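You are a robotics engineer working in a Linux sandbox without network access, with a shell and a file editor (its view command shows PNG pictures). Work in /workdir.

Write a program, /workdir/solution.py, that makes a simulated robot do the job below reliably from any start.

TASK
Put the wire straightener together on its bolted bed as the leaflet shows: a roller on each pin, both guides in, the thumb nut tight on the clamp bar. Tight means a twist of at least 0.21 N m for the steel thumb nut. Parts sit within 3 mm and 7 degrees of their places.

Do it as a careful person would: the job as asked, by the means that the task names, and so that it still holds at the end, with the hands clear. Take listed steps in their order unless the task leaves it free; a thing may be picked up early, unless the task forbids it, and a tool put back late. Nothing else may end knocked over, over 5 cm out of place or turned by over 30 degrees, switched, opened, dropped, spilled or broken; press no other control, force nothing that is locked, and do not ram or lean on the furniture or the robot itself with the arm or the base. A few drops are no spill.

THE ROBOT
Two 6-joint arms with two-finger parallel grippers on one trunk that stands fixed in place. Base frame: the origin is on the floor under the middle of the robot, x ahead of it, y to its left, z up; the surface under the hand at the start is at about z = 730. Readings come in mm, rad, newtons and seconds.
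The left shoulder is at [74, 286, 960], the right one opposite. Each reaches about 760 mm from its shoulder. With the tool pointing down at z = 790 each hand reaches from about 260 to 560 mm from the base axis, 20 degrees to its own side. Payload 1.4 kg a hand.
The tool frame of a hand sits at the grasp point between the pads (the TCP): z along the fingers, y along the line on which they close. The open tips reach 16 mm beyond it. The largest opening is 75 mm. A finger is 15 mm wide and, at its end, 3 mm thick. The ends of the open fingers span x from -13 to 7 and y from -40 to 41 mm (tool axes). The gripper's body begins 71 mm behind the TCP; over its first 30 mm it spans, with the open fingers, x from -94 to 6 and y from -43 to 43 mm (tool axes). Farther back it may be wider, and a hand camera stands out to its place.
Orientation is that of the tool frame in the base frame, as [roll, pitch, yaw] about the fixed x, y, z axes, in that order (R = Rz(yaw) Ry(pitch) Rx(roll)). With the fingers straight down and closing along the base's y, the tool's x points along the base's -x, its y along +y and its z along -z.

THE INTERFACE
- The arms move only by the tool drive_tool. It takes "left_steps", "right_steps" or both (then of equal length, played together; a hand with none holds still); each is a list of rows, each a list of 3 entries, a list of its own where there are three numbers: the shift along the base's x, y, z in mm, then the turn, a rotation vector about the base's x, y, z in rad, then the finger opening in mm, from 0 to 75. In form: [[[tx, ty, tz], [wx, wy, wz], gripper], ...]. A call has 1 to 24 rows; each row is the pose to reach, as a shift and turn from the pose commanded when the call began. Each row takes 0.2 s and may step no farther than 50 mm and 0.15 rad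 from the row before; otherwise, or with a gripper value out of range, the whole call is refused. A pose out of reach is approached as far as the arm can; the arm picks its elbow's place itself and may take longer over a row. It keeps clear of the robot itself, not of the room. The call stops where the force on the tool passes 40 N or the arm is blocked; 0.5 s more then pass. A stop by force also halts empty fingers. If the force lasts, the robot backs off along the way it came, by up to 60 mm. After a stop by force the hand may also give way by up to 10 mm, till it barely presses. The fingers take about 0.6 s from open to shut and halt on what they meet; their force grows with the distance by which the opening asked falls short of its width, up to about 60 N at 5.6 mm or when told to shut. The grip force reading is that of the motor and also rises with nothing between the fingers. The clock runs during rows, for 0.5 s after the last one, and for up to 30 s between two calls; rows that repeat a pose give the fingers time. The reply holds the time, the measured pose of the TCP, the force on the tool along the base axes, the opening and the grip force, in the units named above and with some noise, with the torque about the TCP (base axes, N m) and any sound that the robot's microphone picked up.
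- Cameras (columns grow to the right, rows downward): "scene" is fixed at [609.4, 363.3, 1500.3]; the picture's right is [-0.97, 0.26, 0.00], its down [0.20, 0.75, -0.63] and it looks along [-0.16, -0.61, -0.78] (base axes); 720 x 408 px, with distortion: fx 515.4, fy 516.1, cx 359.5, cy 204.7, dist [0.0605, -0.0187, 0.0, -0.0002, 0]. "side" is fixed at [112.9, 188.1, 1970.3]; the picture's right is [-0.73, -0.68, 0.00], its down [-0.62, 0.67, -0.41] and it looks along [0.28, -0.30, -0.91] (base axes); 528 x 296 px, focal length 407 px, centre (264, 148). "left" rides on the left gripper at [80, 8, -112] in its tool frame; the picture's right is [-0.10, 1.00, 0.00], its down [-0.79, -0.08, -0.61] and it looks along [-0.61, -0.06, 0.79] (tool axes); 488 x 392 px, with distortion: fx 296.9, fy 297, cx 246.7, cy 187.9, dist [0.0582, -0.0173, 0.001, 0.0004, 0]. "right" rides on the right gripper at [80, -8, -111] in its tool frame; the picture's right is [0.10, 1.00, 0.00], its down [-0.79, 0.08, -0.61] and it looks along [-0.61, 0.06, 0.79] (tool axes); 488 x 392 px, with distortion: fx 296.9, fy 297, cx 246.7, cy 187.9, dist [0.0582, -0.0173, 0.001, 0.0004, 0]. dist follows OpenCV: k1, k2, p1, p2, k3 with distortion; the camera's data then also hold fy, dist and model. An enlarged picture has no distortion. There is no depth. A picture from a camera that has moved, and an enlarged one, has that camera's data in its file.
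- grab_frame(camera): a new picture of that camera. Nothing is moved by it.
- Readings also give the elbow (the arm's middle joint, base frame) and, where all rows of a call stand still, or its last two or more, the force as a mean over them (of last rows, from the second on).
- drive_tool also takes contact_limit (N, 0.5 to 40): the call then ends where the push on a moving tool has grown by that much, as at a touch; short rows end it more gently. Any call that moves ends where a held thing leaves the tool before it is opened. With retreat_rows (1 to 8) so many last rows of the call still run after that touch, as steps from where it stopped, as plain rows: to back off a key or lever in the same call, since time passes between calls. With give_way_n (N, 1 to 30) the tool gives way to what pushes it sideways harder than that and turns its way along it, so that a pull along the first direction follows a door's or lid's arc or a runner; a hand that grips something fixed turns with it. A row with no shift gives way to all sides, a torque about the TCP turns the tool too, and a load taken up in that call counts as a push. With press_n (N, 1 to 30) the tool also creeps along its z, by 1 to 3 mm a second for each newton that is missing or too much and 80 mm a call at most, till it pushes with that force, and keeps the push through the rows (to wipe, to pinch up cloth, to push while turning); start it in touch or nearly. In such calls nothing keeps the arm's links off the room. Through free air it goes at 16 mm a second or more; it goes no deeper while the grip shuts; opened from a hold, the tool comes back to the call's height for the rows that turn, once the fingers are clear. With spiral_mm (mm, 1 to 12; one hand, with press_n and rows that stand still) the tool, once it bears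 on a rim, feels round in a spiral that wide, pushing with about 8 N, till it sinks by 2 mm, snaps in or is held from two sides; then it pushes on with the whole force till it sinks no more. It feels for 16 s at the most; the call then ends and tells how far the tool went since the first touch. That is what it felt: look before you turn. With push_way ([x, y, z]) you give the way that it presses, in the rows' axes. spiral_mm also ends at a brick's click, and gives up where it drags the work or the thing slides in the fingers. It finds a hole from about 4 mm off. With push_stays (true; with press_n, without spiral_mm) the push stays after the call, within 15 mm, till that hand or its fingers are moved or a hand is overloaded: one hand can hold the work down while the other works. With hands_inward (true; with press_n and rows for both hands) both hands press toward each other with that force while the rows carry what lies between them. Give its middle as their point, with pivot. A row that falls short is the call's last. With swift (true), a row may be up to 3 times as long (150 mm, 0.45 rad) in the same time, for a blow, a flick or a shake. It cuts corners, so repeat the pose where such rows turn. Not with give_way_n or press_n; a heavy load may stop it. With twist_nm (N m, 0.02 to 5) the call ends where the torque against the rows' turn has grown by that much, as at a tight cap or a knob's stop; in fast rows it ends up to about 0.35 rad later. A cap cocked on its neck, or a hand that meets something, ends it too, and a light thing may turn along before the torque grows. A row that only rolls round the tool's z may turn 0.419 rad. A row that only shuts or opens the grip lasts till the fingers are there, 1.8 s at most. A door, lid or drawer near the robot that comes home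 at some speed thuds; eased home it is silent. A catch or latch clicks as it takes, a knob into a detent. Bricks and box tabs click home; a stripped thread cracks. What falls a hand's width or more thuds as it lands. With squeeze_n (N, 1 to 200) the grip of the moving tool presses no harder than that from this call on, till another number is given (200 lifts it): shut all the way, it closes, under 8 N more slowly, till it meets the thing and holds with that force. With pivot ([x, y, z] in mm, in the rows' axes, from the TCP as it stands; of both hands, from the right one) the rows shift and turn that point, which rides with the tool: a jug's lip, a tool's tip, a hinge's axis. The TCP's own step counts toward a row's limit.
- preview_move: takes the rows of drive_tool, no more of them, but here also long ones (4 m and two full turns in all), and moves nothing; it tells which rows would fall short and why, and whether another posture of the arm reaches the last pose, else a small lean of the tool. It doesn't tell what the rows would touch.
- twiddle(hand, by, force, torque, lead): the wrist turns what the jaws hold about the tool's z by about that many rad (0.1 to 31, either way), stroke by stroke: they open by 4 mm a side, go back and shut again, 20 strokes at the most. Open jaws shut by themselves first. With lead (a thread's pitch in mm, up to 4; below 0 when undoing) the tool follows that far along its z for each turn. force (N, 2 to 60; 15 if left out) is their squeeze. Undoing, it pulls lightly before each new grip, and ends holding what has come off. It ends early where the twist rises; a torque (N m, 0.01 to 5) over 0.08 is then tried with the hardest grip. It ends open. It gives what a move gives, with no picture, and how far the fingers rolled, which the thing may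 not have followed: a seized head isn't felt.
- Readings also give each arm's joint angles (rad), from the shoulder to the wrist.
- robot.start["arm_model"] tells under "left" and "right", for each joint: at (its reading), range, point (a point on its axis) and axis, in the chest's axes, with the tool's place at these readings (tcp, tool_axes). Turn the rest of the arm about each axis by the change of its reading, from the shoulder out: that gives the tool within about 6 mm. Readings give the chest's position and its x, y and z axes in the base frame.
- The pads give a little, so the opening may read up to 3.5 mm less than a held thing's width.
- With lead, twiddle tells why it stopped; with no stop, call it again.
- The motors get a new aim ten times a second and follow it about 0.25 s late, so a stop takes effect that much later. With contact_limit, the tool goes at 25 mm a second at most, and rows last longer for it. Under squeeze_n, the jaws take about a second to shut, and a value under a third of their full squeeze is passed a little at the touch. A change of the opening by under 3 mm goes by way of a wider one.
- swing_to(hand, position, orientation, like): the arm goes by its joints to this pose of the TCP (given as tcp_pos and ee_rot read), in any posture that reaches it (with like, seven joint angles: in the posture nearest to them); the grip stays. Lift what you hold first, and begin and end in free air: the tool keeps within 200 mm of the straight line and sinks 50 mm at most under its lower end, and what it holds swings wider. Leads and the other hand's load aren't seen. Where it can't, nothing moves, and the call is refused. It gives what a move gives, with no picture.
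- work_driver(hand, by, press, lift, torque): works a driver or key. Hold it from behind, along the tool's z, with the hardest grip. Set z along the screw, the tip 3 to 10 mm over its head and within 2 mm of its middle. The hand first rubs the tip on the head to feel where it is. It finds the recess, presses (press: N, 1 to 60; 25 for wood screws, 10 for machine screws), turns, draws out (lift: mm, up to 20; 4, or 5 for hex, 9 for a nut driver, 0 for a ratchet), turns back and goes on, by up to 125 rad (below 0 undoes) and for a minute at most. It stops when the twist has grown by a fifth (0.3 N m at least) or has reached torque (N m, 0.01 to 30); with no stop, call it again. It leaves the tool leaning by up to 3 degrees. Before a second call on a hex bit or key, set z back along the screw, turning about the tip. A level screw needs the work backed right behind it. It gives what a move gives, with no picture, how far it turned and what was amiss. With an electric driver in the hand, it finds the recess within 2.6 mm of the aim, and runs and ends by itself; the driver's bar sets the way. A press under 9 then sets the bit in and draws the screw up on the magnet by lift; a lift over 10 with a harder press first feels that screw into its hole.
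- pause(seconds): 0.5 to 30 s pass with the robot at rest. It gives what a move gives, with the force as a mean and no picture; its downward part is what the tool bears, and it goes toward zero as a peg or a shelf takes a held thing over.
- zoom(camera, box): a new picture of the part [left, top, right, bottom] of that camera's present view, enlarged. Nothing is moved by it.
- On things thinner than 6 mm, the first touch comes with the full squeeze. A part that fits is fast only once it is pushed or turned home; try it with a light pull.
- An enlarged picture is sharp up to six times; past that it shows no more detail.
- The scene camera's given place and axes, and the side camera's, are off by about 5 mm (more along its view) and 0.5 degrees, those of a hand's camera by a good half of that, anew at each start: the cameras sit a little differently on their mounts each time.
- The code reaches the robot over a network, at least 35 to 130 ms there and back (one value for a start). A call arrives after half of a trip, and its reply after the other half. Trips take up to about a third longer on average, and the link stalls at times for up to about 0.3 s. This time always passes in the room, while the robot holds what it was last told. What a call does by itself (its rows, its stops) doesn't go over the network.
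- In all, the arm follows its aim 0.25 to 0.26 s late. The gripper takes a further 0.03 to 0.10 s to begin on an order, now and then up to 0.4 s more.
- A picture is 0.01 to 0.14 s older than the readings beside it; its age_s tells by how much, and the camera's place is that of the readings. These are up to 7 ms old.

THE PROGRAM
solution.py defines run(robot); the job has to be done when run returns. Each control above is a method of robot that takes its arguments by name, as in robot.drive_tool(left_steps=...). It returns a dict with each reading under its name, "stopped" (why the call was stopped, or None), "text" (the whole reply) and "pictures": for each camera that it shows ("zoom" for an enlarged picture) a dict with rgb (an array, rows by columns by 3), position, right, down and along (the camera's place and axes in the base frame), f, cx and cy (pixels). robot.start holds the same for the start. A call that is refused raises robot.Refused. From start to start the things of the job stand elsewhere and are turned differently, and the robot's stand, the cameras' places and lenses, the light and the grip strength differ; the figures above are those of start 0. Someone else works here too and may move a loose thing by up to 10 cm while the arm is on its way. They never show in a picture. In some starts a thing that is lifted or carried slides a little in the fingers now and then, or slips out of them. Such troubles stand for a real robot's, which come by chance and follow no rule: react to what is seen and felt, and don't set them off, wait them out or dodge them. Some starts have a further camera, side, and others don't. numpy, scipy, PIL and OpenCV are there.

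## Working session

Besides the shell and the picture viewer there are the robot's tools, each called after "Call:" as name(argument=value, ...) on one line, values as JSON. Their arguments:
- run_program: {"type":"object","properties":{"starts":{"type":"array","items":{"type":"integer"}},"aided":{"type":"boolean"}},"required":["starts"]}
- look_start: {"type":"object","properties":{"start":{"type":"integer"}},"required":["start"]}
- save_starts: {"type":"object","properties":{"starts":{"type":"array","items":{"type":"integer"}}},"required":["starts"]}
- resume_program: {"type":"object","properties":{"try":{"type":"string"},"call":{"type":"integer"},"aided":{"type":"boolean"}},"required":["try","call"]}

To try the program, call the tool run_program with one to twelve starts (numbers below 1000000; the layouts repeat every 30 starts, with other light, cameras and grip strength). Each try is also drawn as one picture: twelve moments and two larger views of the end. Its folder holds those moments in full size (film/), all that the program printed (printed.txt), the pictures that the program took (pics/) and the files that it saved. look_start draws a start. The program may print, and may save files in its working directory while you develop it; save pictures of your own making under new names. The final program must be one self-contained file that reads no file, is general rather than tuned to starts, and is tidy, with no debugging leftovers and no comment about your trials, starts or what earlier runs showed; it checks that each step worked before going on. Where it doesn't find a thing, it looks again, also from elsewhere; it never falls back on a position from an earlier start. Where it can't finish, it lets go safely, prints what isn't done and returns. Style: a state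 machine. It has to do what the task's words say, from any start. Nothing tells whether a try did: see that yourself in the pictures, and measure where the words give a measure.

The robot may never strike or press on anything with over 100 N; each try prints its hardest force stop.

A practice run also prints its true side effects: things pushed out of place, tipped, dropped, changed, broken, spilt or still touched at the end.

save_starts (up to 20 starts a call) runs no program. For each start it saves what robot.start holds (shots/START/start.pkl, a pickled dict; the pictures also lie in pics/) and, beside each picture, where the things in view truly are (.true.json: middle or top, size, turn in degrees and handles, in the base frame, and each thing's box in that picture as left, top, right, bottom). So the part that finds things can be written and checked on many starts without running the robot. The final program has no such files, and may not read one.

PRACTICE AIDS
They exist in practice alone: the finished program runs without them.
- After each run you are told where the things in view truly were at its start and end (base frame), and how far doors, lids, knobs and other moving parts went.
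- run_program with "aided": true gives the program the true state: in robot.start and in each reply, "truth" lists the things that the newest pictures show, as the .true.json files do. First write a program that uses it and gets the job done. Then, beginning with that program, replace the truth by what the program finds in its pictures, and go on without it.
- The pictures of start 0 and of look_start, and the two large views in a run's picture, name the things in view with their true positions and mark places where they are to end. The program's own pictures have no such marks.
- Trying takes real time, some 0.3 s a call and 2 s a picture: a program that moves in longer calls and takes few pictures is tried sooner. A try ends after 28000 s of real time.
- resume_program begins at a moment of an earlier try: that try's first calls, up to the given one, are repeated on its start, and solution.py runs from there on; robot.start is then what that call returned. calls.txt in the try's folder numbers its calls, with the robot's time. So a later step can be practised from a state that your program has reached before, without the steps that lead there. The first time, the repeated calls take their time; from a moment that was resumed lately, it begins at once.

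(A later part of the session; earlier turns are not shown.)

```bash
cd /workdir && cat src/p6_*.py
```

```text
# ---------------------------------------------------------------------------- planning

CARRY_HEIGHT = 70                       # nothing on the table or the bed stands taller
PINCH = np.array([2, 0, 10.5])          # where the pads take a thing, in the tool frame
FINGERTIP = np.array([(FINGER_FRONT, 0, 16), (-4.4, 0, 16), (-27.6, 0, -12.45)])
FINGER_SKIN = np.minimum(np.vstack([solid.skin(step) for solid, step in zip(FINGER, (5, 9, 14, 22))]),
                         (99, 99, FINGERTIP[0, 2]))
BODY_SKIN = np.vstack([solid.skin(22) for solid in HAND_BODY]
                      + [solid.skin(11) for solid in CAMERA_BODY])
PICK_ROOM, RELEASE_ROOM = 8, 6          # how much wider than a thing the fingers open round it
AZIMUTHS, TILTS = np.arange(0, 360, 10) * DEG, np.r_[-45:51:5, 53, 56] * DEG
ARMS_APART = 200
SHOULDER_ROOM = 76                      # how far a hand has to keep from a shoulder's axis
CAMERA_TIP = np.array([(103, -20, -122, 1), (103, 20, -122, 1)])


def hand_points(opening):
    finger = FINGER_SKIN + (0, opening / 2, 0)
    return np.vstack([finger, finger * (1, -1, 1), BODY_SKIN])


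def facing(azimuth, tilt):
    """The hand with its fingers leaning by tilt toward an azimuth, closing level."""
    return about(Z, azimuth) @ about(Y, -np.asarray(tilt)) @ FLIP


class Room:
    """What stands round the table, by a view of the scene and the robot's base frame."""

    def __init__(self, scene, base):
        self.scene, self.base, self.easel = scene, base, find_easel(scene)
        self.shoulders = apply(base, list(SHOULDERS.values()))
        self.stand = cuboid((-300, STAND_FRONT + 1), (-600, 600), (0, STAND_TOP + 5)).moved(base)
        self.near_edge, self.right_edge = table_edges(scene, self.stand)
        self.wall_y = self.right_edge - 8
        wall = cuboid((-900, 900), (self.wall_y - 300, self.wall_y), (-100, 900))
        wedge = np.vstack([LEAFLET - 4 * X, LEAFLET[:2] + 300 * X])
        self.leaflet = Solid(wedge * (1, 1.02, 1.03)).moved(self.easel)
        self.stand.berth, self.leaflet.berth = 11, 6
        self.solids = [wall, self.stand, self.leaflet]

    def on_table(self, points, rim=0):
        feet = points * (1, 1, 0) + 12 * Z
        return ((points[..., 0] > self.near_edge + rim) & (points[..., 1] > self.right_edge + rim)
                & (self.leaflet.distance(feet) > -8) & (self.stand.distance(feet) > -20))

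    def shows_table(self, view, pixels):
        """Which pixels of a view have the table behind them, and not what stands round it."""
        points = view.ground(pixels)
        return self.on_table(points, 2) & ~hidden(view.eye, points + Z, self.solids)

    def way_out(self, points, margin):
        """The shift that takes points up over the table, and clear of what stands round it."""
        up = max(0, CARRY_HEIGHT + margin - points[:, 2].min()) * Z
        aside = max(0, self.wall_y + 6 + margin - points[:, 1].min()) * Y
        ahead = max(0, 16 + margin - self.stand.distance(points + up).min()) * self.base[:3, 0]
        for shoulder in self.shoulders:
            spokes = (points + aside + ahead - shoulder) * (1, 1, 0)
            lack = max(0, SHOULDER_ROOM + 8 - norm(spokes, axis=1).min())
            ahead = ahead + lack * spokes.mean(0) / norm(spokes.mean(0))
        x, y, z = apply(inv(self.easel), points + up).T
        depth, half, height = LEAFLET[2]
        beyond = np.minimum(x - z * depth / height, 3 * (half - abs(y))) + 16 + margin
        return up + aside + ahead - max(0, beyond.max()) * self.easel[:3, 0]


def leeway(points):
    """How far points in the tool frame may be off, which grows with their distance from the pads."""
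    return 0.3 + 0.045 * np.maximum(0, norm(points[..., ::2] - PINCH[::2], axis=-1) - 12)


def crowding(tools, opening, solids):
    """A cost for how near the hand comes to solids at each pose; infinite where it meets one."""
    points = hand_points(opening)
    margins = leeway(points)
    placed = np.einsum("nij,pj->npi", tools[:, :3, :3], points) + tools[:, None, :3, 3]
    over_table = (placed[..., 2] - margins).min(1, where=points[:, 2] < -20, initial=99)
    cost = np.where((over_table < 0) | (placed[..., 2].min(1) < 0), np.inf, np.exp(-over_table / 3))
    for solid in solids:
        reach = 4 + 4 * solid.berth
        low, high = solid.corners.min(0) - reach, solid.corners.max(0) + reach
        if not len(tools) or (tools[:, :3, 3].min(0) - high).max() > 220 \
                or (low - tools[:, :3, 3].max(0)).max() > 220:
            continue
        poses, close = np.nonzero(placed[..., 2] < high[2])
        near = placed[poses, close]
        inside = ((near > low) & (near < high)).all(1)
        clear = np.full(len(tools), 99.0)
        np.minimum.at(clear, poses[inside], solid.distance(near[inside]) - margins[close[inside]])
        tight = np.flatnonzero((clear >= 0) & (clear < 12))
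        peaks = solid.corners[solid.corners[:, 2] > solid.corners[:, 2].max() - 0.5]
        peaks = (peaks[::1 + len(peaks) // 9] - tools[tight, None, :3, 3]) @ tools[tight, :3, :3]
        clear[tight] = np.minimum(clear[tight], (hand_distance(peaks, opening) - leeway(peaks)).min(1))
        cost += np.where(clear < 0, np.inf, solid.berth / 2 * np.exp(-np.maximum(clear, 0) / solid.berth))
    return cost


def elbow_room(arm, tools):
    """How far, seen from above, an arm keeps at each pose from the other, which makes way."""
    wrist, shoulder = (tools @ (-FLANGE[0], 0, -FLANGE[1], 1))[..., :2], arm.shoulder[:2, 3]
    start, end = apply(arm.other.rests[-1] @ inv(REST), [(-90, 0, 0), (245, 0, 0)])[:, :2]
    way = end - start
    points = np.array([shoulder + share * (wrist - shoulder) for share in (0.7, 0.85, 1)]) - start
    return norm(points - np.clip(points @ way / (way @ way), 0, 1)[..., None] * way, axis=-1).min(0)


def strain(arm, tools):
    """A cost for how awkward each pose is for an arm; infinite where it is out of reach."""
    links, span = arm.links_for(tools)
    room = np.minimum(links - JOINT_RANGES[:, 0], JOINT_RANGES[:, 1] - links).min(-1)
    tilt = np.arctan2(-tools[..., 2, 0], -tools[..., 2, 2])
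    spare = LONGEST_SPAN - 3 - span
    apart = elbow_room(arm, tools) - ARMS_APART
    cramped = norm((tools @ CAMERA_TIP.T)[..., :2, :] - arm.shoulder[:2, 3:], axis=-2) < SHOULDER_ROOM
    cost = ((np.maximum(0, span - 480) / 22) ** 2 + 6 * np.exp(-np.maximum(spare, 0) / 3)
            + 2 * np.exp(-np.maximum(room, 0) / (5 * DEG)) + ((tilt - 12 * DEG) / (28 * DEG)) ** 2
            + 0.3 * links[..., 5] ** 2 + links[..., 4] ** 2 + 4 * np.exp(-np.maximum(apart, 0) / 15))
    for tool in arm.shunned:
        cost += 3 * np.exp(-(((tools - tool)[..., :3, :] / (0.3, 0.3, 0.3, 60)) ** 2).sum((-2, -1)))
    unable = (spare < 0) | (room < 2.5 * DEG) | (apart < 0) | (tools[..., 2, 2] > -0.45)
    return np.where(unable | cramped.any(-1), np.inf, cost)


def effort(arm, tools, opening, solids, lift=0):
    """The cost of working at each pose, from which the hand has to rise by lift."""
    cost = np.maximum(strain(arm, tools), strain(arm, shift(0, 0, lift) @ tools))
    able = np.isfinite(cost)
    if able.any():
        _, first, same = np.unique(tools[able].round(3) + 0.0, axis=0, return_index=True,
                                   return_inverse=True)
        cost[able] += crowding(tools[able][first], opening, solids)[same.ravel()]
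    return cost


def glaring(kind, tools):
    """At which poses the hand's camera looks nearly straight down on the nut. Its top glares
    then, and the picture does not tell how far off it is."""
    return (tools[..., 2, 0] > 0.2) & (kind is NUT)


def blind(arm, tools, point, solids):
    """At which of these poses a solid stands between the hand's camera and a point."""
    return hidden(point, (tools @ arm.mount)[:, :3, 3], solids)


def grips(thing, rough=False):
    """The ways to take a thing as it lies: a width, tool poses, and a cost for each pose.
    Rough ways meet a thing askew, which does for taking it to a better place."""
    kind, pose, corners = thing.kind, thing.pose, thing.corners
    if kind.turns == 0 and abs(pose[2, 2]) > 0.9:
        ways = [(AZIMUTHS, 0)]
    else:
        skews = np.array((0, -15, 15, -30, 30, 45) if rough and kind not in (ROLLER, NUT) else (0,))
        ways = [(np.arctan2(axis[1], axis[0]) + np.array([-90, 90]) * DEG, skew)
                for axis in pose[:3, :3].T if abs(axis[2]) < 0.4 for skew in skews * DEG]
    for azimuths, skew in ways:
        length, width, _ = np.ptp(corners @ about(Z, azimuths[0])[:3, :3], axis=0)
        width = min((width + 20 * abs(np.sin(skew))) / np.cos(skew),
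                    np.ptp(corners @ about(Z, azimuths[0] + skew)[:3, 1]))
        if width > (65 if length > 30 or skew == 0 else 25):
            continue
        steps = 8 if length > 60 else 6 if length > 34 else 0 if upright(pose) else 2
        offsets = np.unique(np.arange(-2, 3) * steps)
        azimuth, tilt, offset = np.array(list(itertools.product(azimuths, TILTS, offsets))).T
        tools = facing(azimuth + skew, tilt)
        ahead = about(Z, azimuth)[:, :2, 0] * offset[:, None]
        tools[:, :2, 3] = thing.at[:2] + ahead - tools[:, :2, :3] @ PINCH
        low, high = corners[:, 2].min(), corners[:, 2].max()
        bite = kind.bite if abs(pose[2, 2]) > 0.9 else (high - low) / 2 + 4
        tools[:, 2, 3] = max(high - bite, 1.5) - (tools[:, 2, :3] @ FINGERTIP.T).min(1)
        grazing = (tilt > 26 * DEG) & (not upright(pose))
        yield width, tools, abs(skew) / DEG / (6 if width < 20 else 1) + (offset / 10) ** 2 + 15 * grazing


def equivalents(kind, pose):
    """All poses in which a thing looks and works the same as in this one."""
    turns = pose @ about(Z, np.arange(0, 360, 360 / (kind.turns or 36)) * DEG)
    return np.vstack([turns, turns @ about(X, np.pi)]) if kind in (PIN, ROLLER) else turns


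@dataclass
class Plan:
    """An arm, how it holds a thing, and the pose to bring the thing to."""
    cost: float = np.inf
    arm: object = None
    width: float = 0
    grip: np.ndarray = None     # the tool's pose in the thing's frame
    goal: np.ndarray = None
    thing: Thing = None
    seat: object = None

    def __post_init__(self):
        self.start = self.thing and self.thing.pose


@dataclass
class Choice:
    """Grips of one width that an arm has on a thing: tool poses in its frame, and their costs."""
    arm: object
    width: float
    grips: np.ndarray
    costs: np.ndarray


def pick_choices(arms, thing, solids, rough=False):
    """The grips that the arms can make on a thing where it lies."""
    choices, lift = [], 50 if not upright(thing.pose) else 18 if thing.kind is PIN else 0
    for arm, (width, tools, costs) in itertools.product(arms, list(grips(thing, rough))):
        costs = costs + effort(arm, tools, width + PICK_ROOM, solids, lift)
        able = np.isfinite(costs)
        if able.any():
            costs = costs[able] + 4 * blind(arm, shift(0, 0, 12) @ tools[able], thing.at, solids)
            choices.append(Choice(arm, width, inv(thing.pose) @ tools[able], costs))
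    return choices


def placing_costs(choice, seat, solids):
    """The poses that a part may take in a seat, and the cost of each with each grip."""
    goals = equivalents(seat.kind, seat.at_depth(seat.depth))
    tools = (goals[:, None] @ choice.grips).reshape(-1, 4, 4)
    costs = effort(choice.arm, tools, choice.width + RELEASE_ROOM, solids, seat.depth + 4)
    if seat.depth:
        costs[glaring(seat.kind, tools)] = np.inf
    return goals, choice.costs + costs.reshape(len(goals), -1)


def best_plan(choices, thing, seat, solids):
    """The cheapest of these grips for also putting the thing in a seat."""
    best = Plan()
    for choice in choices:
        goals, costs = placing_costs(choice, seat, solids)
        goal, grip = np.unravel_index(costs.argmin(), costs.shape)
        if costs.min() < best.cost:
            best = Plan(costs.min(), choice.arm, choice.width, choice.grips[grip], goals[goal],
                        thing, seat)
    return best


def table_costs(choice, rest):
    """The cost of each grip on a part that rests on the bare table in this way."""
    tools = rest @ choice.grips
    costs = np.where(tools[:, 2, 2] < -0.45, choice.costs, np.inf)
    able = np.isfinite(costs)
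    if able.any():
        costs[able] += crowding(tools[able], choice.width + PICK_ROOM, [])
    return costs


def least_strain(choices, rest, poses):
    """For each pose of a part on the table, about the least cost of working on it there."""
    least = np.full(len(poses), np.inf)
    for choice in choices:
        costs = table_costs(choice, rest)
        for i in np.argsort(costs)[:min(10, np.isfinite(costs).sum())]:
            least = np.minimum(least, costs[i] + strain(choice.arm, poses @ choice.grips[i]))
    return least


def stopover_plan(choices, arms, thing, seat, solids, room):
    """The best way to set a part down, with one of these grips, on a free place of the table:
    standing, so that it can go on to its seat, or else lying so that it can be stood up."""
    kind = thing.kind
    spots = grid((-230, 100), (-300, 181), 30).reshape(-1, 3)
    free = np.min([solid.distance(spots + 4 * Z) for solid in solids], 0) - norm(kind.size) / 2
    able = (free > 10) & room.on_table(spots, 70)
    unseen = ~room.scene.inside(room.scene.project(spots), 15)
    drawbacks = (3 * np.exp(-free / 20) + norm(spots, axis=1) / 200 + 4 * unseen)[able]
    places = np.array([shift(spot) @ about(Z, np.arange(0, 360, 15) * DEG) for spot in spots[able]])
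    alike = equivalents(kind, np.eye(4))[::1 if kind.turns else 36]
    inward = [Choice(c.arm, c.width, (alike[:, None] @ c.grips).reshape(-1, 4, 4),
                     np.tile(c.costs, len(alike))) for c in choices]

    def onward_costs(choice, rest):
        if upright(rest):
            return placing_costs(choice, seat, solids)[1].min(0)
        return table_costs(choice, kind.rests[0]) + 15

    best = Plan()
    for rest in kind.rests[:1] if upright(thing.pose) else kind.rests:
        onward = [Choice(arm, width, inv(rest) @ tools, costs)
                  for arm in arms for width, tools, costs in grips(Thing(kind, rest))]
        for choice in onward:
            choice.costs = onward_costs(choice, rest)
        poses = (places @ rest).reshape(-1, 4, 4)
        costs = least_strain(inward, rest, poses) + np.minimum(least_strain(onward, rest, poses), 60)
        costs = costs.reshape(len(places), -1) + drawbacks[:, None]
        for spot in np.argsort(costs.min(1))[:12]:
            stop = Thing(kind, places[spot, costs[spot].argmin()] @ rest)
            plan = best_plan(choices, thing, Seat(kind, stop.pose, 0, 0), solids)
            plan.cost += drawbacks[spot]
            if plan.cost + 15 * (not upright(rest)) < best.cost:
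                later = [onward_costs(choice, rest).min() for choice in pick_choices(arms, stop, solids)]
                plan.cost += min([60, *later])
                best = min(best, plan, key=lambda plan: plan.cost)
    return best


@dataclass(eq=False)
class Seat:
    """A part's place on the bed, or a stopover on the table."""
    kind: Kind
    pose: np.ndarray
    rim: float                  # the height at which the part's underside first meets it
    depth: float                # how far the hand takes the part in before it lets go
    host: object = None         # the seat of the part that this one goes into or onto
    thing: Thing = None         # the part that was put here
    checked: bool = False       # whether it has been seen to sit right

    @property
    def mouth(self):
        """The middle of the rim, wherever the host truly sits."""
        mouth = np.r_[self.pose[:2, 3], self.rim]
        if self.host and self.host.thing:
            mouth[:2] = apply(self.host.thing.pose @ inv(self.host.pose), mouth)[:2]
        return mouth

    @property
    def place(self):
        """The pose in which the part is to end."""
        return pose_of(self.pose[:3, :3], np.r_[self.mouth[:2], self.pose[2, 3]])

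    def at_depth(self, depth):
        """The pose of a part that has gone in so far."""
        half = abs(self.pose[2, :3]) @ self.kind.size / 2
        return pose_of(self.pose[:3, :3], self.mouth + (half - depth) * Z)


def leaflet_seats():
    """The places of all parts, in the leaflet's order; far ones come before near ones."""
    block = Seat(BLOCK, shift(2.85, 0, 18) @ about(Z, -90 * DEG), RAIL_TOP, 8)
    pins = [Seat(PIN, block.pose @ shift(hole, 13), RAIL_TOP, 14, block) for hole in BLOCK_HOLES]
    pins += [Seat(PIN, shift(hole, 31), RAIL_TOP, 14) for hole in RAIL_HOLES]
    return [block,
            Seat(BAR, shift(STUD, 32) @ about(Z, 90 * DEG), STUD_TOP, 24),
            Seat(NUT, shift(STUD, 45.5), STUD_TOP, 2),
            *pins,
            *[Seat(ROLLER, shift(pin.pose[:2, 3], 33), PIN_TOP, 12, pin) for pin in pins],
            *[Seat(GUIDE, shift(place, 28) @ about(Z, 90 * DEG), RAIL_TOP, 14) for place in SOCKETS]]


class Search:
    """Where to aim next at a seat's mouth, given where the tries that missed it came down."""
    OFFSETS = grid((-3.5, 3.6), (-3.5, 3.6), 0.25)[..., :2].reshape(-1, 2)

    def __init__(self, play):
        self.play = play                # how far off a part may come down and still go in
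        self.odds = (1 + (self.OFFSETS ** 2).sum(1) / 2.5) ** -3
        self.drift = np.zeros(2)        # how far from its aim the hand tends to come down
        self.misses = 0

    def chances(self, landings, blur):
        apart = norm((landings[:, None] - self.OFFSETS) / self.play, axis=-1)
        return 1 / (1 + np.exp((apart - 1) / blur))

    @property
    def aim(self):
        return self.OFFSETS[(self.chances(self.OFFSETS, 0.4) @ self.odds).argmax()] - self.drift

    def missed(self, landing):
        self.drift = self.drift + np.clip(0.5 * (landing - self.aim - self.drift), -1, 1)
        self.odds = self.odds * (1 - 0.92 * self.chances(landing[None], 0.2)[0])
        self.misses += 1
```

```bash
cd /workdir && sed -n 1,480p src/p7_*.py
```

```text
# ---------------------------------------------------------------------------- the job

CALIBRATION_VIEWS = [(0, 30, 0, 200), (35, 25, 0, 150), (-35, 25, 0, 150), (0, 12, 18, 130),
                     (0, 48, -15, 150)]     # azimuth, tilt, side tilt (degrees) and distance
SEARCH_SPOTS = [(x, y, 0) for x in (-190, 30) for y in (-320, -110, 90, 280)]
SURE = 0.56                                 # the score from which a find is taken for true
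MOST_SETBACKS = 8                           # for one part
MOST_MISSES = 12                            # of a seat's mouth, with one grip
THREAD_PITCH, NUT_OPENING = 1.25, 41
NUT_TWIST, NUT_HELD_TWIST = 0.45, 0.26      # N m beyond the running nut's: at one step, at two


class State(enum.Enum):
    LOCATE = enum.auto()
    CALIBRATE = enum.auto()
    SURVEY = enum.auto()
    SEARCH = enum.auto()
    CONFIRM = enum.auto()
    FIND_TOP = enum.auto()
    CHOOSE = enum.auto()
    APPROACH = enum.auto()
    GRASP = enum.auto()
    CARRY = enum.auto()
    SET_DOWN = enum.auto()
    TOPPLE = enum.auto()
    INSERT = enum.auto()
    LOWER = enum.auto()
    LOWER_BAR = enum.auto()
    THREAD = enum.auto()
    RELEASE = enum.auto()
    CHECK = enum.auto()
    SHOVE = enum.auto()
    TIGHTEN = enum.auto()
    INSPECT = enum.auto()
    RECOVER = enum.auto()
    FINISH = enum.auto()
    DONE = enum.auto()


class Job:
    """The state machine. Each state is a method of the same name that gives the next state, or
    raises a Setback, which leads to RECOVER."""

    def __init__(self, robot):
        self.robot = robot
        self.arms = [Arm(robot, side) for side in SHOULDERS]
        self.arms[1].other, self.arms[0].other = self.arms
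        self.room = None
        self.scene = None
        self.seats = leaflet_seats()
        self.loose = []                 # the things that stand on the table or in the rack
        self.leads = []                 # what may be a missing part, till it is seen from near by
        self.doubtful = []              # what may be one even then, to be tried when nothing else is
        self.unsearched = []            # the stretches of the table that the hands have yet to look at
        self.first_tiles = []           # the scene camera's pictures from before anything was moved
        self.first_places = {}          # the corners of each part in them
        self.last_tiles = []
        self.plan = Plan()
        self.hold = np.eye(4)           # the held thing's pose in the tool frame
        self.taken_with = np.eye(4)     # the tool's pose when it took that thing
        self.probe = None
        self.touch = None               # the tool's pose when the held part last stood on a rim
        self.farness = collections.Counter()    # how much too far off each hand sees each kind
        self.tight = False
        self.setbacks = collections.Counter()

    def work(self):
        state = State.LOCATE
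        while state is not State.DONE:
            state = self.step(state)

    def step(self, state):
        try:
            return getattr(self, state.name.lower())()
        except (Setback, self.robot.Refused) as setback:
            print(f"Setback in {state.name}: {setback}")
            self.note_setback()
            return State.DONE if state is State.FINISH else State.RECOVER

    def note_setback(self, weight=1):
        """Counts a setback against the present step, and steers later plans off the failed one."""
        self.setbacks[self.next_seat] += weight
        if self.plan.grip is not None:
            self.plan.arm.shunned += [pose @ self.plan.grip for pose in (self.plan.start, self.plan.goal)]

    # ---- what is where

    @property
    def next_seat(self):
        return next((seat for seat in self.seats
                     if not seat.checked or seat.kind is NUT and not self.tight), None)

    @property
    def things(self):
        return self.loose + [seat.thing for seat in self.seats if seat.thing]

    def missing(self, kinds):
        """Those of these kinds that are not all accounted for."""
        return [kind for kind in kinds if sum(thing.kind is kind for thing in self.things) < kind.count]

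    def free_seat(self, kind):
        return next(seat for seat in self.seats if seat.kind is kind and not seat.thing)

    def solids(self, *without):
        return [solid for thing in self.things if thing not in without for solid in thing.solids()]

    def obstacles(self, *without):
        return BED.solids + self.room.solids + self.solids(*without)

    def scene_view(self, box=None):
        if box is None:
            view = View(self.robot.grab_frame(camera="scene")["pictures"]["scene"])
        else:
            view = View(self.robot.zoom(camera="scene", box=box)["pictures"]["zoom"])
        view.pose = self.scene.pose @ inv(self.scene.read_pose) @ view.read_pose
        view.screens = self.room.solids
        view.table = table_colour(view, self.things)
        return view

    def hand_view(self, arm, points=None):
        view = arm.picture(points)
        view.screens = [solid.moved(arm.tool) for solid in hand_solids(arm.gap)[:-2]]
        view.screens += self.room.solids
        view.table = table_colour(view, self.things)
        return view

    def hand_by_bed(self, arm, wide=False):
        """Looks at the bed. Gives the view from where the hand truly is, and the bed's fit."""
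        view = self.hand_view(arm)
        held = self.plan.thing.kind.shape.placed(arm.tool @ self.hold) if len(arm.load) else []
        view.screens += held
        screened, believed = view.behind(self.solids()), view.pose
        found = Fit(np.eye(4)) if wide else find_camera(screened, spread(3, 3, 1, 1))
        if found.support < 0.55:
            screened.pose = believed
            found = find_camera(screened, spread(15, 15, 4, 4), wide=True)
        view.pose = screened.pose
        view.screens = [solid.moved(view.pose @ inv(believed)) for solid in view.screens]
        return view, found

    def sight_bed(self, arm, wide=False):
        """Corrects the arm's place by the bed, if that shows. Gives the view."""
        view, found = self.hand_by_bed(arm, wide)
        if found.support > 0.5:
            arm.learn_place(view.pose @ inv(arm.mount), min(1, 0.5 / found.doubt[:3].max()))
        return view

    def sight_thing(self, arm, thing, radius):
        """Finds a thing near its known place with the hand's camera, and corrects that. Gives the view."""
        kind, first = thing.kind, radius > 6
        points = np.vstack([thing.corners + way * (radius + 6) for way in (X, -X, Y, -Y)])
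        view = self.hand_view(arm, points).behind(BED.solids + self.solids(thing))
        if not first and view.outline(kind.shape, thing.pose)[3] < 0.4:
            return view
        level, lying = abs(thing.pose[2, :3]).max() > 0.999, abs(thing.pose[2, 2]) < 0.9
        turns = np.arange(0, 360, 6) if kind is GUIDE or lying else np.arange(-8, 9, 4)
        turns = turns if first and (kind.turns or lying) else [0]
        poses = [motion(np.r_[0, 0, 0, Z * turn * DEG], thing.at) @ thing.pose for turn in turns]
        seen = locate(view, kind, poses, radius, spread(4, 2, 0.1 if level else 3, 8), 6)
        if not lying and glaring(kind, arm.tool):
            seen.pose[:3, 3] = toward(view.eye, seen.at, max(thing.at[2], kind.size[2] / 2))
        if seen.score < 0.35 + 0.2 * (norm(seen.at - thing.at) > 1.6 * radius):
            if lying and not first:
                return view
            self.loose.remove(thing)
            raise Setback(f"the {kind.name} is not where it was")
        alike = equivalents(kind, seen.pose)
        if kind is GUIDE and lying:
            alike = np.vstack([alike, alike @ about(X, np.pi)])
        thing.pose = min(alike, key=lambda pose: norm(between(thing.pose, pose)[3:]))
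        return view

    def sight_hold(self, arm):
        """Measures how the held thing sits in the fingers, in which it may have slid."""
        kind, centre = self.plan.thing.kind, self.hold[:3, 3]
        if not self.holding(arm):
            raise Setback(f"the {kind.name} slipped out")
        points = apply(arm.tool @ self.hold, kind.corners * 1.15 + 3 * np.sign(kind.corners))
        view = self.hand_view(arm, points).seen_from(arm.tool)
        coarse = view.excerpt(centre, norm(kind.size) / 2 + 12, 1.6)
        poses = [motion(np.r_[0, 0, 0, Y * turn * DEG], PINCH) @ self.hold for turn in range(-35, 36, 5)]
        if kind is GUIDE or self.plan.seat not in self.seats:
            poses += list(self.hold @ about(self.plan.thing.pose[2, :3], np.arange(-45, 46, 6) * DEG))
        guesses = [shift(view.pose[:3, :2] @ slide / coarse.scale(centre) * (1, 0, 1)) @ pose
                   for _, pose, slide in best_slides(coarse, coarse.edge_maps(1.2), kind.shape, poses, 16, 3)]
        widths = (*np.geomspace(max(2, view.scale(centre) * 1.4), 1.4, 4), 1, 0.7)
        doubt = np.r_[2, 0.5, 2, np.array([1, 1 if kind is PIN else 1.8, 3]) * DEG]
        found = likeliest([fit(view, kind.shape, guess, doubt, widths, pivot=PINCH)
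                           for guess in (self.hold, *guesses)])
        if found.support > 0.42 and not (upright(arm.tool @ self.hold) and glaring(kind, arm.tool)):
            self.hold = found.pose
            arm.load = apply(self.hold, kind.corners)

    def sight_host(self, view, seat):
        """Measures where the part truly sits that another is to go into or onto."""
        host = seat.host.thing
        doubt = spread(0.3, 0.1, 0.2, 1) if host.kind is PIN else spread(0.7, 0.2, 0.2, 1)
        found = fit(view.behind(BED.solids + self.solids(host)), host.kind.shape, seat.host.place, doubt)
        if found.support > 0.5 and found.shown > 0.3:
            host.pose = found.pose

    def lower_end(self, tool):
        """Where the held part's lower end is with the tool at a pose."""
        pose = tool @ self.hold
        return apply(pose, (0, 0, -self.plan.thing.kind.size[2] / 2 * np.sign(pose[2, 2])))

    def sight_depth(self, arm):
        """How deep the held part is in its seat. The readings can't tell, as the hand bends under load."""
        view, found = self.hand_by_bed(arm)
        bend = 0 if found.support > 0.5 else 2.5
        self.touch = shift(0, 0, bend) @ view.pose @ inv(arm.mount)
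        return self.plan.seat.rim - self.lower_end(self.touch)[2]

    def draw_hold_nearer(self, arm, distance):
        """Moves the held part's believed place along the line on which the camera sees its end."""
        sight = arm.mount[:3, 3] - apply(inv(arm.tool), self.lower_end(arm.tool))
        self.hold = shift(sight / norm(sight) * distance) @ self.hold

    def learn_from_miss(self, arm):
        """Notes where the part came down. A picture tells poorly how far off a slim part is;
        that it stood on the rim tells it well."""
        seat, end = self.plan.seat, self.lower_end(self.touch)
        if seat.kind in (PIN, GUIDE) and abs(seat.rim - end[2]) < 5:
            sight = apply(self.touch, arm.mount[:3, 3]) - end
            nearer = np.clip((seat.rim - end[2]) * norm(sight) / max(sight[2], 40), -5, 5)
            self.draw_hold_nearer(arm, nearer)
            self.farness[arm, seat.kind] += 0.6 * nearer * (self.probe.misses == 0)
        self.probe.missed((self.lower_end(self.touch) - seat.mouth)[:2])

    def sight_seat(self, view, seat):
        """The fit of a part in its seat, or else somewhere above it."""
        place, kind = seat.place, seat.kind
        view = view.behind(BED.solids + self.solids(seat.thing))
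        guesses = [shift(0, 0, up) @ place for up in np.arange(0, seat.at_depth(-2)[2, 3] - place[2, 3], 4)]
        if kind is BLOCK:
            guesses += [shift(0, out * side, 4.3) @ place @ about(Y, 5.4 * DEG * side)
                        for side in (-1, 1) for out in (2, 5, 8, 11, 14)]
        widths = (*np.geomspace(max(2, view.scale(place[:3, 3])), 1.4, 3), 1, 0.7)
        doubt = spread(1.2, 1.5, 2, 2) if kind is BLOCK else spread(0.7, 1.5, 0.1, 2)
        return likeliest([fit(view, kind.shape, guess, doubt, widths) for guess in guesses])

    def overlook(self, arm, point, azimuth, tilt=25, side=0, distance=75):
        """Takes the open hand to where its camera has a clear view of a point."""
        outward = np.arctan2(*(point - arm.shoulder[:3, 3])[1::-1])
        turn = about(Z, outward) @ about(X, side * DEG) @ facing(azimuth * DEG, tilt * DEG)
        self.bring(arm, shift(point) @ turn @ shift(30, 0, -distance), 75.0, 30)

    def look_down(self, arm, point, azimuth, distance):
        """Takes the open hand to a steep view of a point: from farther back, from right above or
        from another side where it has to. Tells whether there is such a view."""
        outward = np.arctan2(*(point - arm.shoulder[:3, 3])[1::-1])
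        step, turn = np.array(list(itertools.product(range(-6, 9), (0, -15, 15, -40, 40)))).T
        tilt, back = np.minimum(5 + 6 * step, 35), distance + 25 * np.maximum(step, 0)
        tools = shift(point) @ facing(outward + (azimuth + turn) * DEG, tilt * DEG)
        tools[:, :3, 3] += tools[:, :3, 0] * 30 - tools[:, :3, 2] * back[:, None]
        costs = effort(arm, tools, 75, self.room.solids) + abs(step) + abs(turn) / 12
        costs += 8 * blind(arm, tools, point - 25 * X, self.room.solids)
        if np.isfinite(costs.min()):
            self.bring(arm, tools[costs.argmin()], 75.0, 15)
        return np.isfinite(costs.min())

    def examine(self, arm, seat):
        """Looks whether a part is in its seat, from other sides too if it does not seem so."""
        corners, fits = apply(seat.place, seat.kind.corners), []
        for azimuth in (None, -30, 30):
            if azimuth is not None:
                self.overlook(arm, seat.mouth, azimuth)
            self.sight_bed(arm)
            view = self.hand_view(arm, np.vstack([corners, corners + 20 * Z]))
            sight = view.eye - seat.mouth
            if norm(sight[:2]) > 0.35 * sight[2]:
                fits.append(self.sight_seat(view, seat))
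                if seated(seat, fits[-1]):
                    return fits[-1]
        return max(fits, key=lambda found: found.support, default=Fit(seat.place))

    # ---- the arms

    def lay_out_rests(self):
        """Works out where each arm can wait, from straight ahead outward as far as the wall lets it."""
        for arm, outward in zip(self.arms, (1, -1)):
            rests = arm.shoulder @ about(Z, outward * np.arange(-20, 91, 5) * DEG) @ REST
            clear = [apply(rest, BODY_SKIN)[:, 1].min() > self.room.wall_y + 22 for rest in rests]
            rests = list(rests[:max(1, np.cumprod(clear).sum())])
            arm.rests = rests[4:] or rests[-1:]

    def nearest_arm(self, point):
        return min(self.arms, key=lambda arm: norm(arm.shoulder[:3, 3] - point))

    def shade(self, arm, tool):
        """How much of the table an arm hides from the scene camera at a pose."""
        joints = [frame[:3, 3] for frame in joint_frames(arm.links_for(tool)[0])]
        points = apply(arm.shoulder, np.linspace(joints[:-1], joints[1:], 6).reshape(-1, 3))
        points = np.vstack([points, apply(tool, BODY_SKIN[::8])])
        eye = self.scene.eye
        shadow = eye + (points - eye) * eye[2] / (eye[2] - points[:, 2:])
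        beyond = (abs(shadow[:, :2] - (-50, -75)) - (250, 350)).max(1)
        return ramp(beyond, 90, -30) @ ramp(self.room.stand.distance(shadow), -20, 60)

    def park(self, arm, rest):
        if arm.parked is not rest:
            arm.opening = 75.0
            try:
                arm.travel(rest, self.room)
            except Setback:
                arm.rests = arm.rests[:-2] or arm.rests[:1]
                raise
            arm.parked = rest

    def bring(self, arm, goal, opening, extra=0):
        """Clears the other arm away, and takes this one over a goal."""
        self.park(arm.other, arm.other.rests[-1])
        arm.opening = opening
        arm.travel(goal, self.room, extra)

    def holding(self, arm):
        return arm.opening == 0 and min(self.plan.thing.kind.size) - 4 < arm.gap < self.plan.width + 2.5

    def let_go(self, arm, opening, rise):
        """Opens the fingers and takes them straight up, clear of everything."""
        arm.load = np.empty((0, 3))
        arm.set_fingers(opening)
        start = arm.tool
        if start[2, 3] < CARRY_HEIGHT + 15:
            arm.glide(shift(0, 0, rise) @ start, 8, 0)
        arm.glide(arm.clear(shift(0, 0, rise) @ start, self.room), 20)

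    def goal_tool(self, depth, aside=(0, 0)):
        """The tool's pose that has the held part so deep in its seat."""
        position = self.plan.seat.at_depth(depth)[:3, 3] + np.r_[aside, 0]
        return pose_of(self.plan.goal[:3, :3], position) @ inv(self.hold)

    def eased_aside(self, arm):
        """How far off the seat's middle the hand has to stay so as not to bear on its sides."""
        mouth = self.plan.seat.mouth
        return np.clip(twist_of(arm.tool @ inv(self.goal_tool(4)), mouth)[:2], -2, 2)

    def replan(self, seat):
        """Plans anew for the part in the hand: to a seat, else to a stopover, else back where it was."""
        arm, thing, solids = self.plan.arm, self.plan.thing, self.obstacles()
        choices = [Choice(arm, arm.gap + 1, inv(self.hold)[None], np.zeros(1))]
        plan = best_plan(choices, thing, seat, solids) if seat else Plan()
        if not plan.arm:
            plan = stopover_plan(choices, self.arms, thing, self.free_seat(thing.kind), solids, self.room)
        if not plan.arm:
            pose = pose_of((self.taken_with @ self.hold)[:3, :3], thing.at)
            back = Seat(thing.kind, pose, thing.corners[:, 2].min(), 0)
            plan = Plan(0, arm, arm.gap + 1, inv(self.hold), pose, thing, back)
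        self.plan = plan
        return State.CARRY

    def hold_changed(self):
        change = between(self.hold, inv(self.plan.grip))
        return norm(change[:3]) > 5 or norm(change[3:]) > 5 * DEG

    # ---- the states: finding and choosing

    def locate(self):
        """Finds the bed with the scene camera, and with it the frame that all places are kept in."""
        if self.setbacks:
            for arm in self.arms:
                arm.send([REST] * 3)
        scene = View(self.robot.grab_frame(camera="scene")["pictures"]["scene"])
        bed = find_bed(scene).pose
        box = scene.box_round(apply(bed, BED.solids[0].corners * 1.2))
        found = fit(View(self.robot.zoom(camera="scene", box=box)["pictures"]["zoom"]),
                    BED, bed, spread(10, 8, 0.5, 3))
        if found.support < 0.42:
            raise Setback("the bed is not in sight")
        scene.pose = inv(found.pose) @ scene.read_pose
        scene.table = table_colour(scene)
        base = true_base(scene, inv(shift(found.pose[:2, 3], TABLE_HEIGHT) @ about(Z, yaw_of(found.pose))))
        self.scene, self.room = scene, Room(scene, base)
        for arm in self.arms:
            arm.find_fingers(arm.lens)
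            arm.shoulder = base @ arm.shoulder
        self.lay_out_rests()
        return State.CALIBRATE

    def calibrate(self):
        """Shows each hand the bed from several sides, to learn the errors of its arm."""
        for arm in self.arms:
            self.plan = Plan(arm=arm)
            for view in CALIBRATION_VIEWS:
                self.overlook(arm, np.zeros(3), *view)
                self.sight_bed(arm, wide=True)
            if len(arm.sightings) < 3:
                raise Setback(f"the {arm.side} hand does not see the bed")
        return State.SURVEY

    def survey(self):
        """Parks the arms where they hide the least, and looks for things with the scene camera."""
        for arm in sorted(self.arms, key=lambda arm: arm.parked is not None):
            self.park(arm, min(arm.rests, key=lambda rest: self.shade(arm, rest)))
        self.scene = self.scene_view()
        boxes = tile_boxes(self.scene, grid((-310, 230), (-450, 330), 20).reshape(-1, 3))
        tiles = [self.scene_view(box) for box in boxes]
        if self.first_tiles:
            self.find_moved(tiles)
        else:
            self.find_all(tiles)
        self.last_tiles, self.doubtful = tiles, []
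        last = self.plan.thing.at * (1, 1, 0) if self.plan.thing else np.zeros(3)
        self.unsearched = sorted([last, *SEARCH_SPOTS], key=lambda spot: norm(spot - last))
        self.leads.sort(key=lambda lead: norm(lead.at - last) / 1000 + 0.1 * on_bed(lead.at) - lead.score)
        return State.CHOOSE

    def find_all(self, tiles):
        """Takes in the room and the things anew, now that the arms are out of the way."""
        self.room = Room(self.scene, self.room.base)
        self.lay_out_rests()
        self.find_large(self.scene, RACK, BLOCK, REEL)
        pins = self.racked_pins()
        self.loose += sift(pins, self.things)
        found = self.finds(tiles, PARTS[:-1], fallen=False)
        self.loose += sift(found, self.things, SURE)
        self.leads = sift(pins + found, self.things, 0.3, 2)
        self.first_tiles = tiles
        self.first_places = {thing: thing.corners for thing in self.loose + self.leads}

    def find_moved(self, tiles):
        """Looks for the things that have moved or are lost. The parts among them count as leads."""
        self.forget_moved(tiles)
        self.find_large(self.scene, RACK, REEL)
        found = self.finds([self.scene], [BLOCK], fallen=True) + self.finds(tiles, PARTS, fallen=True)
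        self.leads = sift(self.racked_pins() + found, self.things, 0.3, 2)

    def find_large(self, view, *kinds):
        """Adds what a view shows of these large things. A reel only has to be kept clear of."""
        for kind in kinds:
            found = self.finds([view], [kind], fallen=False)
            self.loose += sift(found, self.things, 0.45 if kind is REEL else SURE)

    def forget_moved(self, tiles):
        """Forgets the things whose places look different from last time, and marks the pixels
        that have changed since the first time, or showed a part then that is lost now."""
        changes = [tile.change_since(last) for tile, last in zip(tiles, self.last_tiles)]
        for thing in list(self.loose):
            there = [change[tile.silhouette(thing.corners) > 0] for tile, change in zip(tiles, changes)]
            if np.concatenate([[0], *there]).mean() > 0.2:
                self.loose.remove(thing)
        lost = [corners for thing, corners in self.first_places.items() if thing not in self.things]
        for tile, first in zip(tiles, self.first_tiles):
            tile.fresh = np.max([tile.change_since(first), *map(tile.silhouette, lost)], 0)

    def finds(self, views, kinds, fallen):
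        """What these views show of those of these kinds that are not all accounted for."""
        return [thing for view, kind in itertools.product(views, self.missing(kinds))
                for thing in detect(view, kind, self.things, self.room, fallen)]

    def racked_pins(self, view=None):
        """What a view, or else an enlarged picture of the scene, shows in each of the rack's holes."""
        rack = next((thing for thing in self.loose if thing.kind is RACK), None)
        if rack is None or not self.missing([PIN]):
            return []
        corners = apply(rack.pose, RACK.shape.solids[0].corners * (1.5, 1.2, 1))
        view = view or self.scene_view(self.scene.box_round(np.vstack([corners, corners + 50 * Z])))
        rack.pose = fit(view, RACK.shape, rack.pose, spread(3, 0.7, 0.2, 3)).pose
        fits = [fit(view.behind(rack.solids()), PIN.shape, rack.pose @ shift(hole, 20),
                    spread(1.5, 0.7, 0.5, 1)) for hole in RACK_HOLES]
        return [Thing(PIN, found.pose, found.support, view.eye) for found in fits]

    def search(self):
        """Looks at one more stretch of the table with a hand's camera, for a missing part."""
        seat = self.next_seat
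        if not self.unsearched:
            self.setbacks[seat] += 3
            found = sift([thing for thing in self.doubtful if thing.kind is seat.kind], self.things)
            if not found:
                raise Setback(f"no {seat.kind.name} is to be seen")
            self.loose.append(found[0])
            self.doubtful.remove(found[0])
            return State.CHOOSE
        spot = self.unsearched.pop(0)
        self.plan = Plan(arm=self.nearest_arm(spot))
        if self.look_down(self.plan.arm, spot, 0, 130):
            view = self.hand_view(self.plan.arm)
            self.find_large(view, RACK)
```

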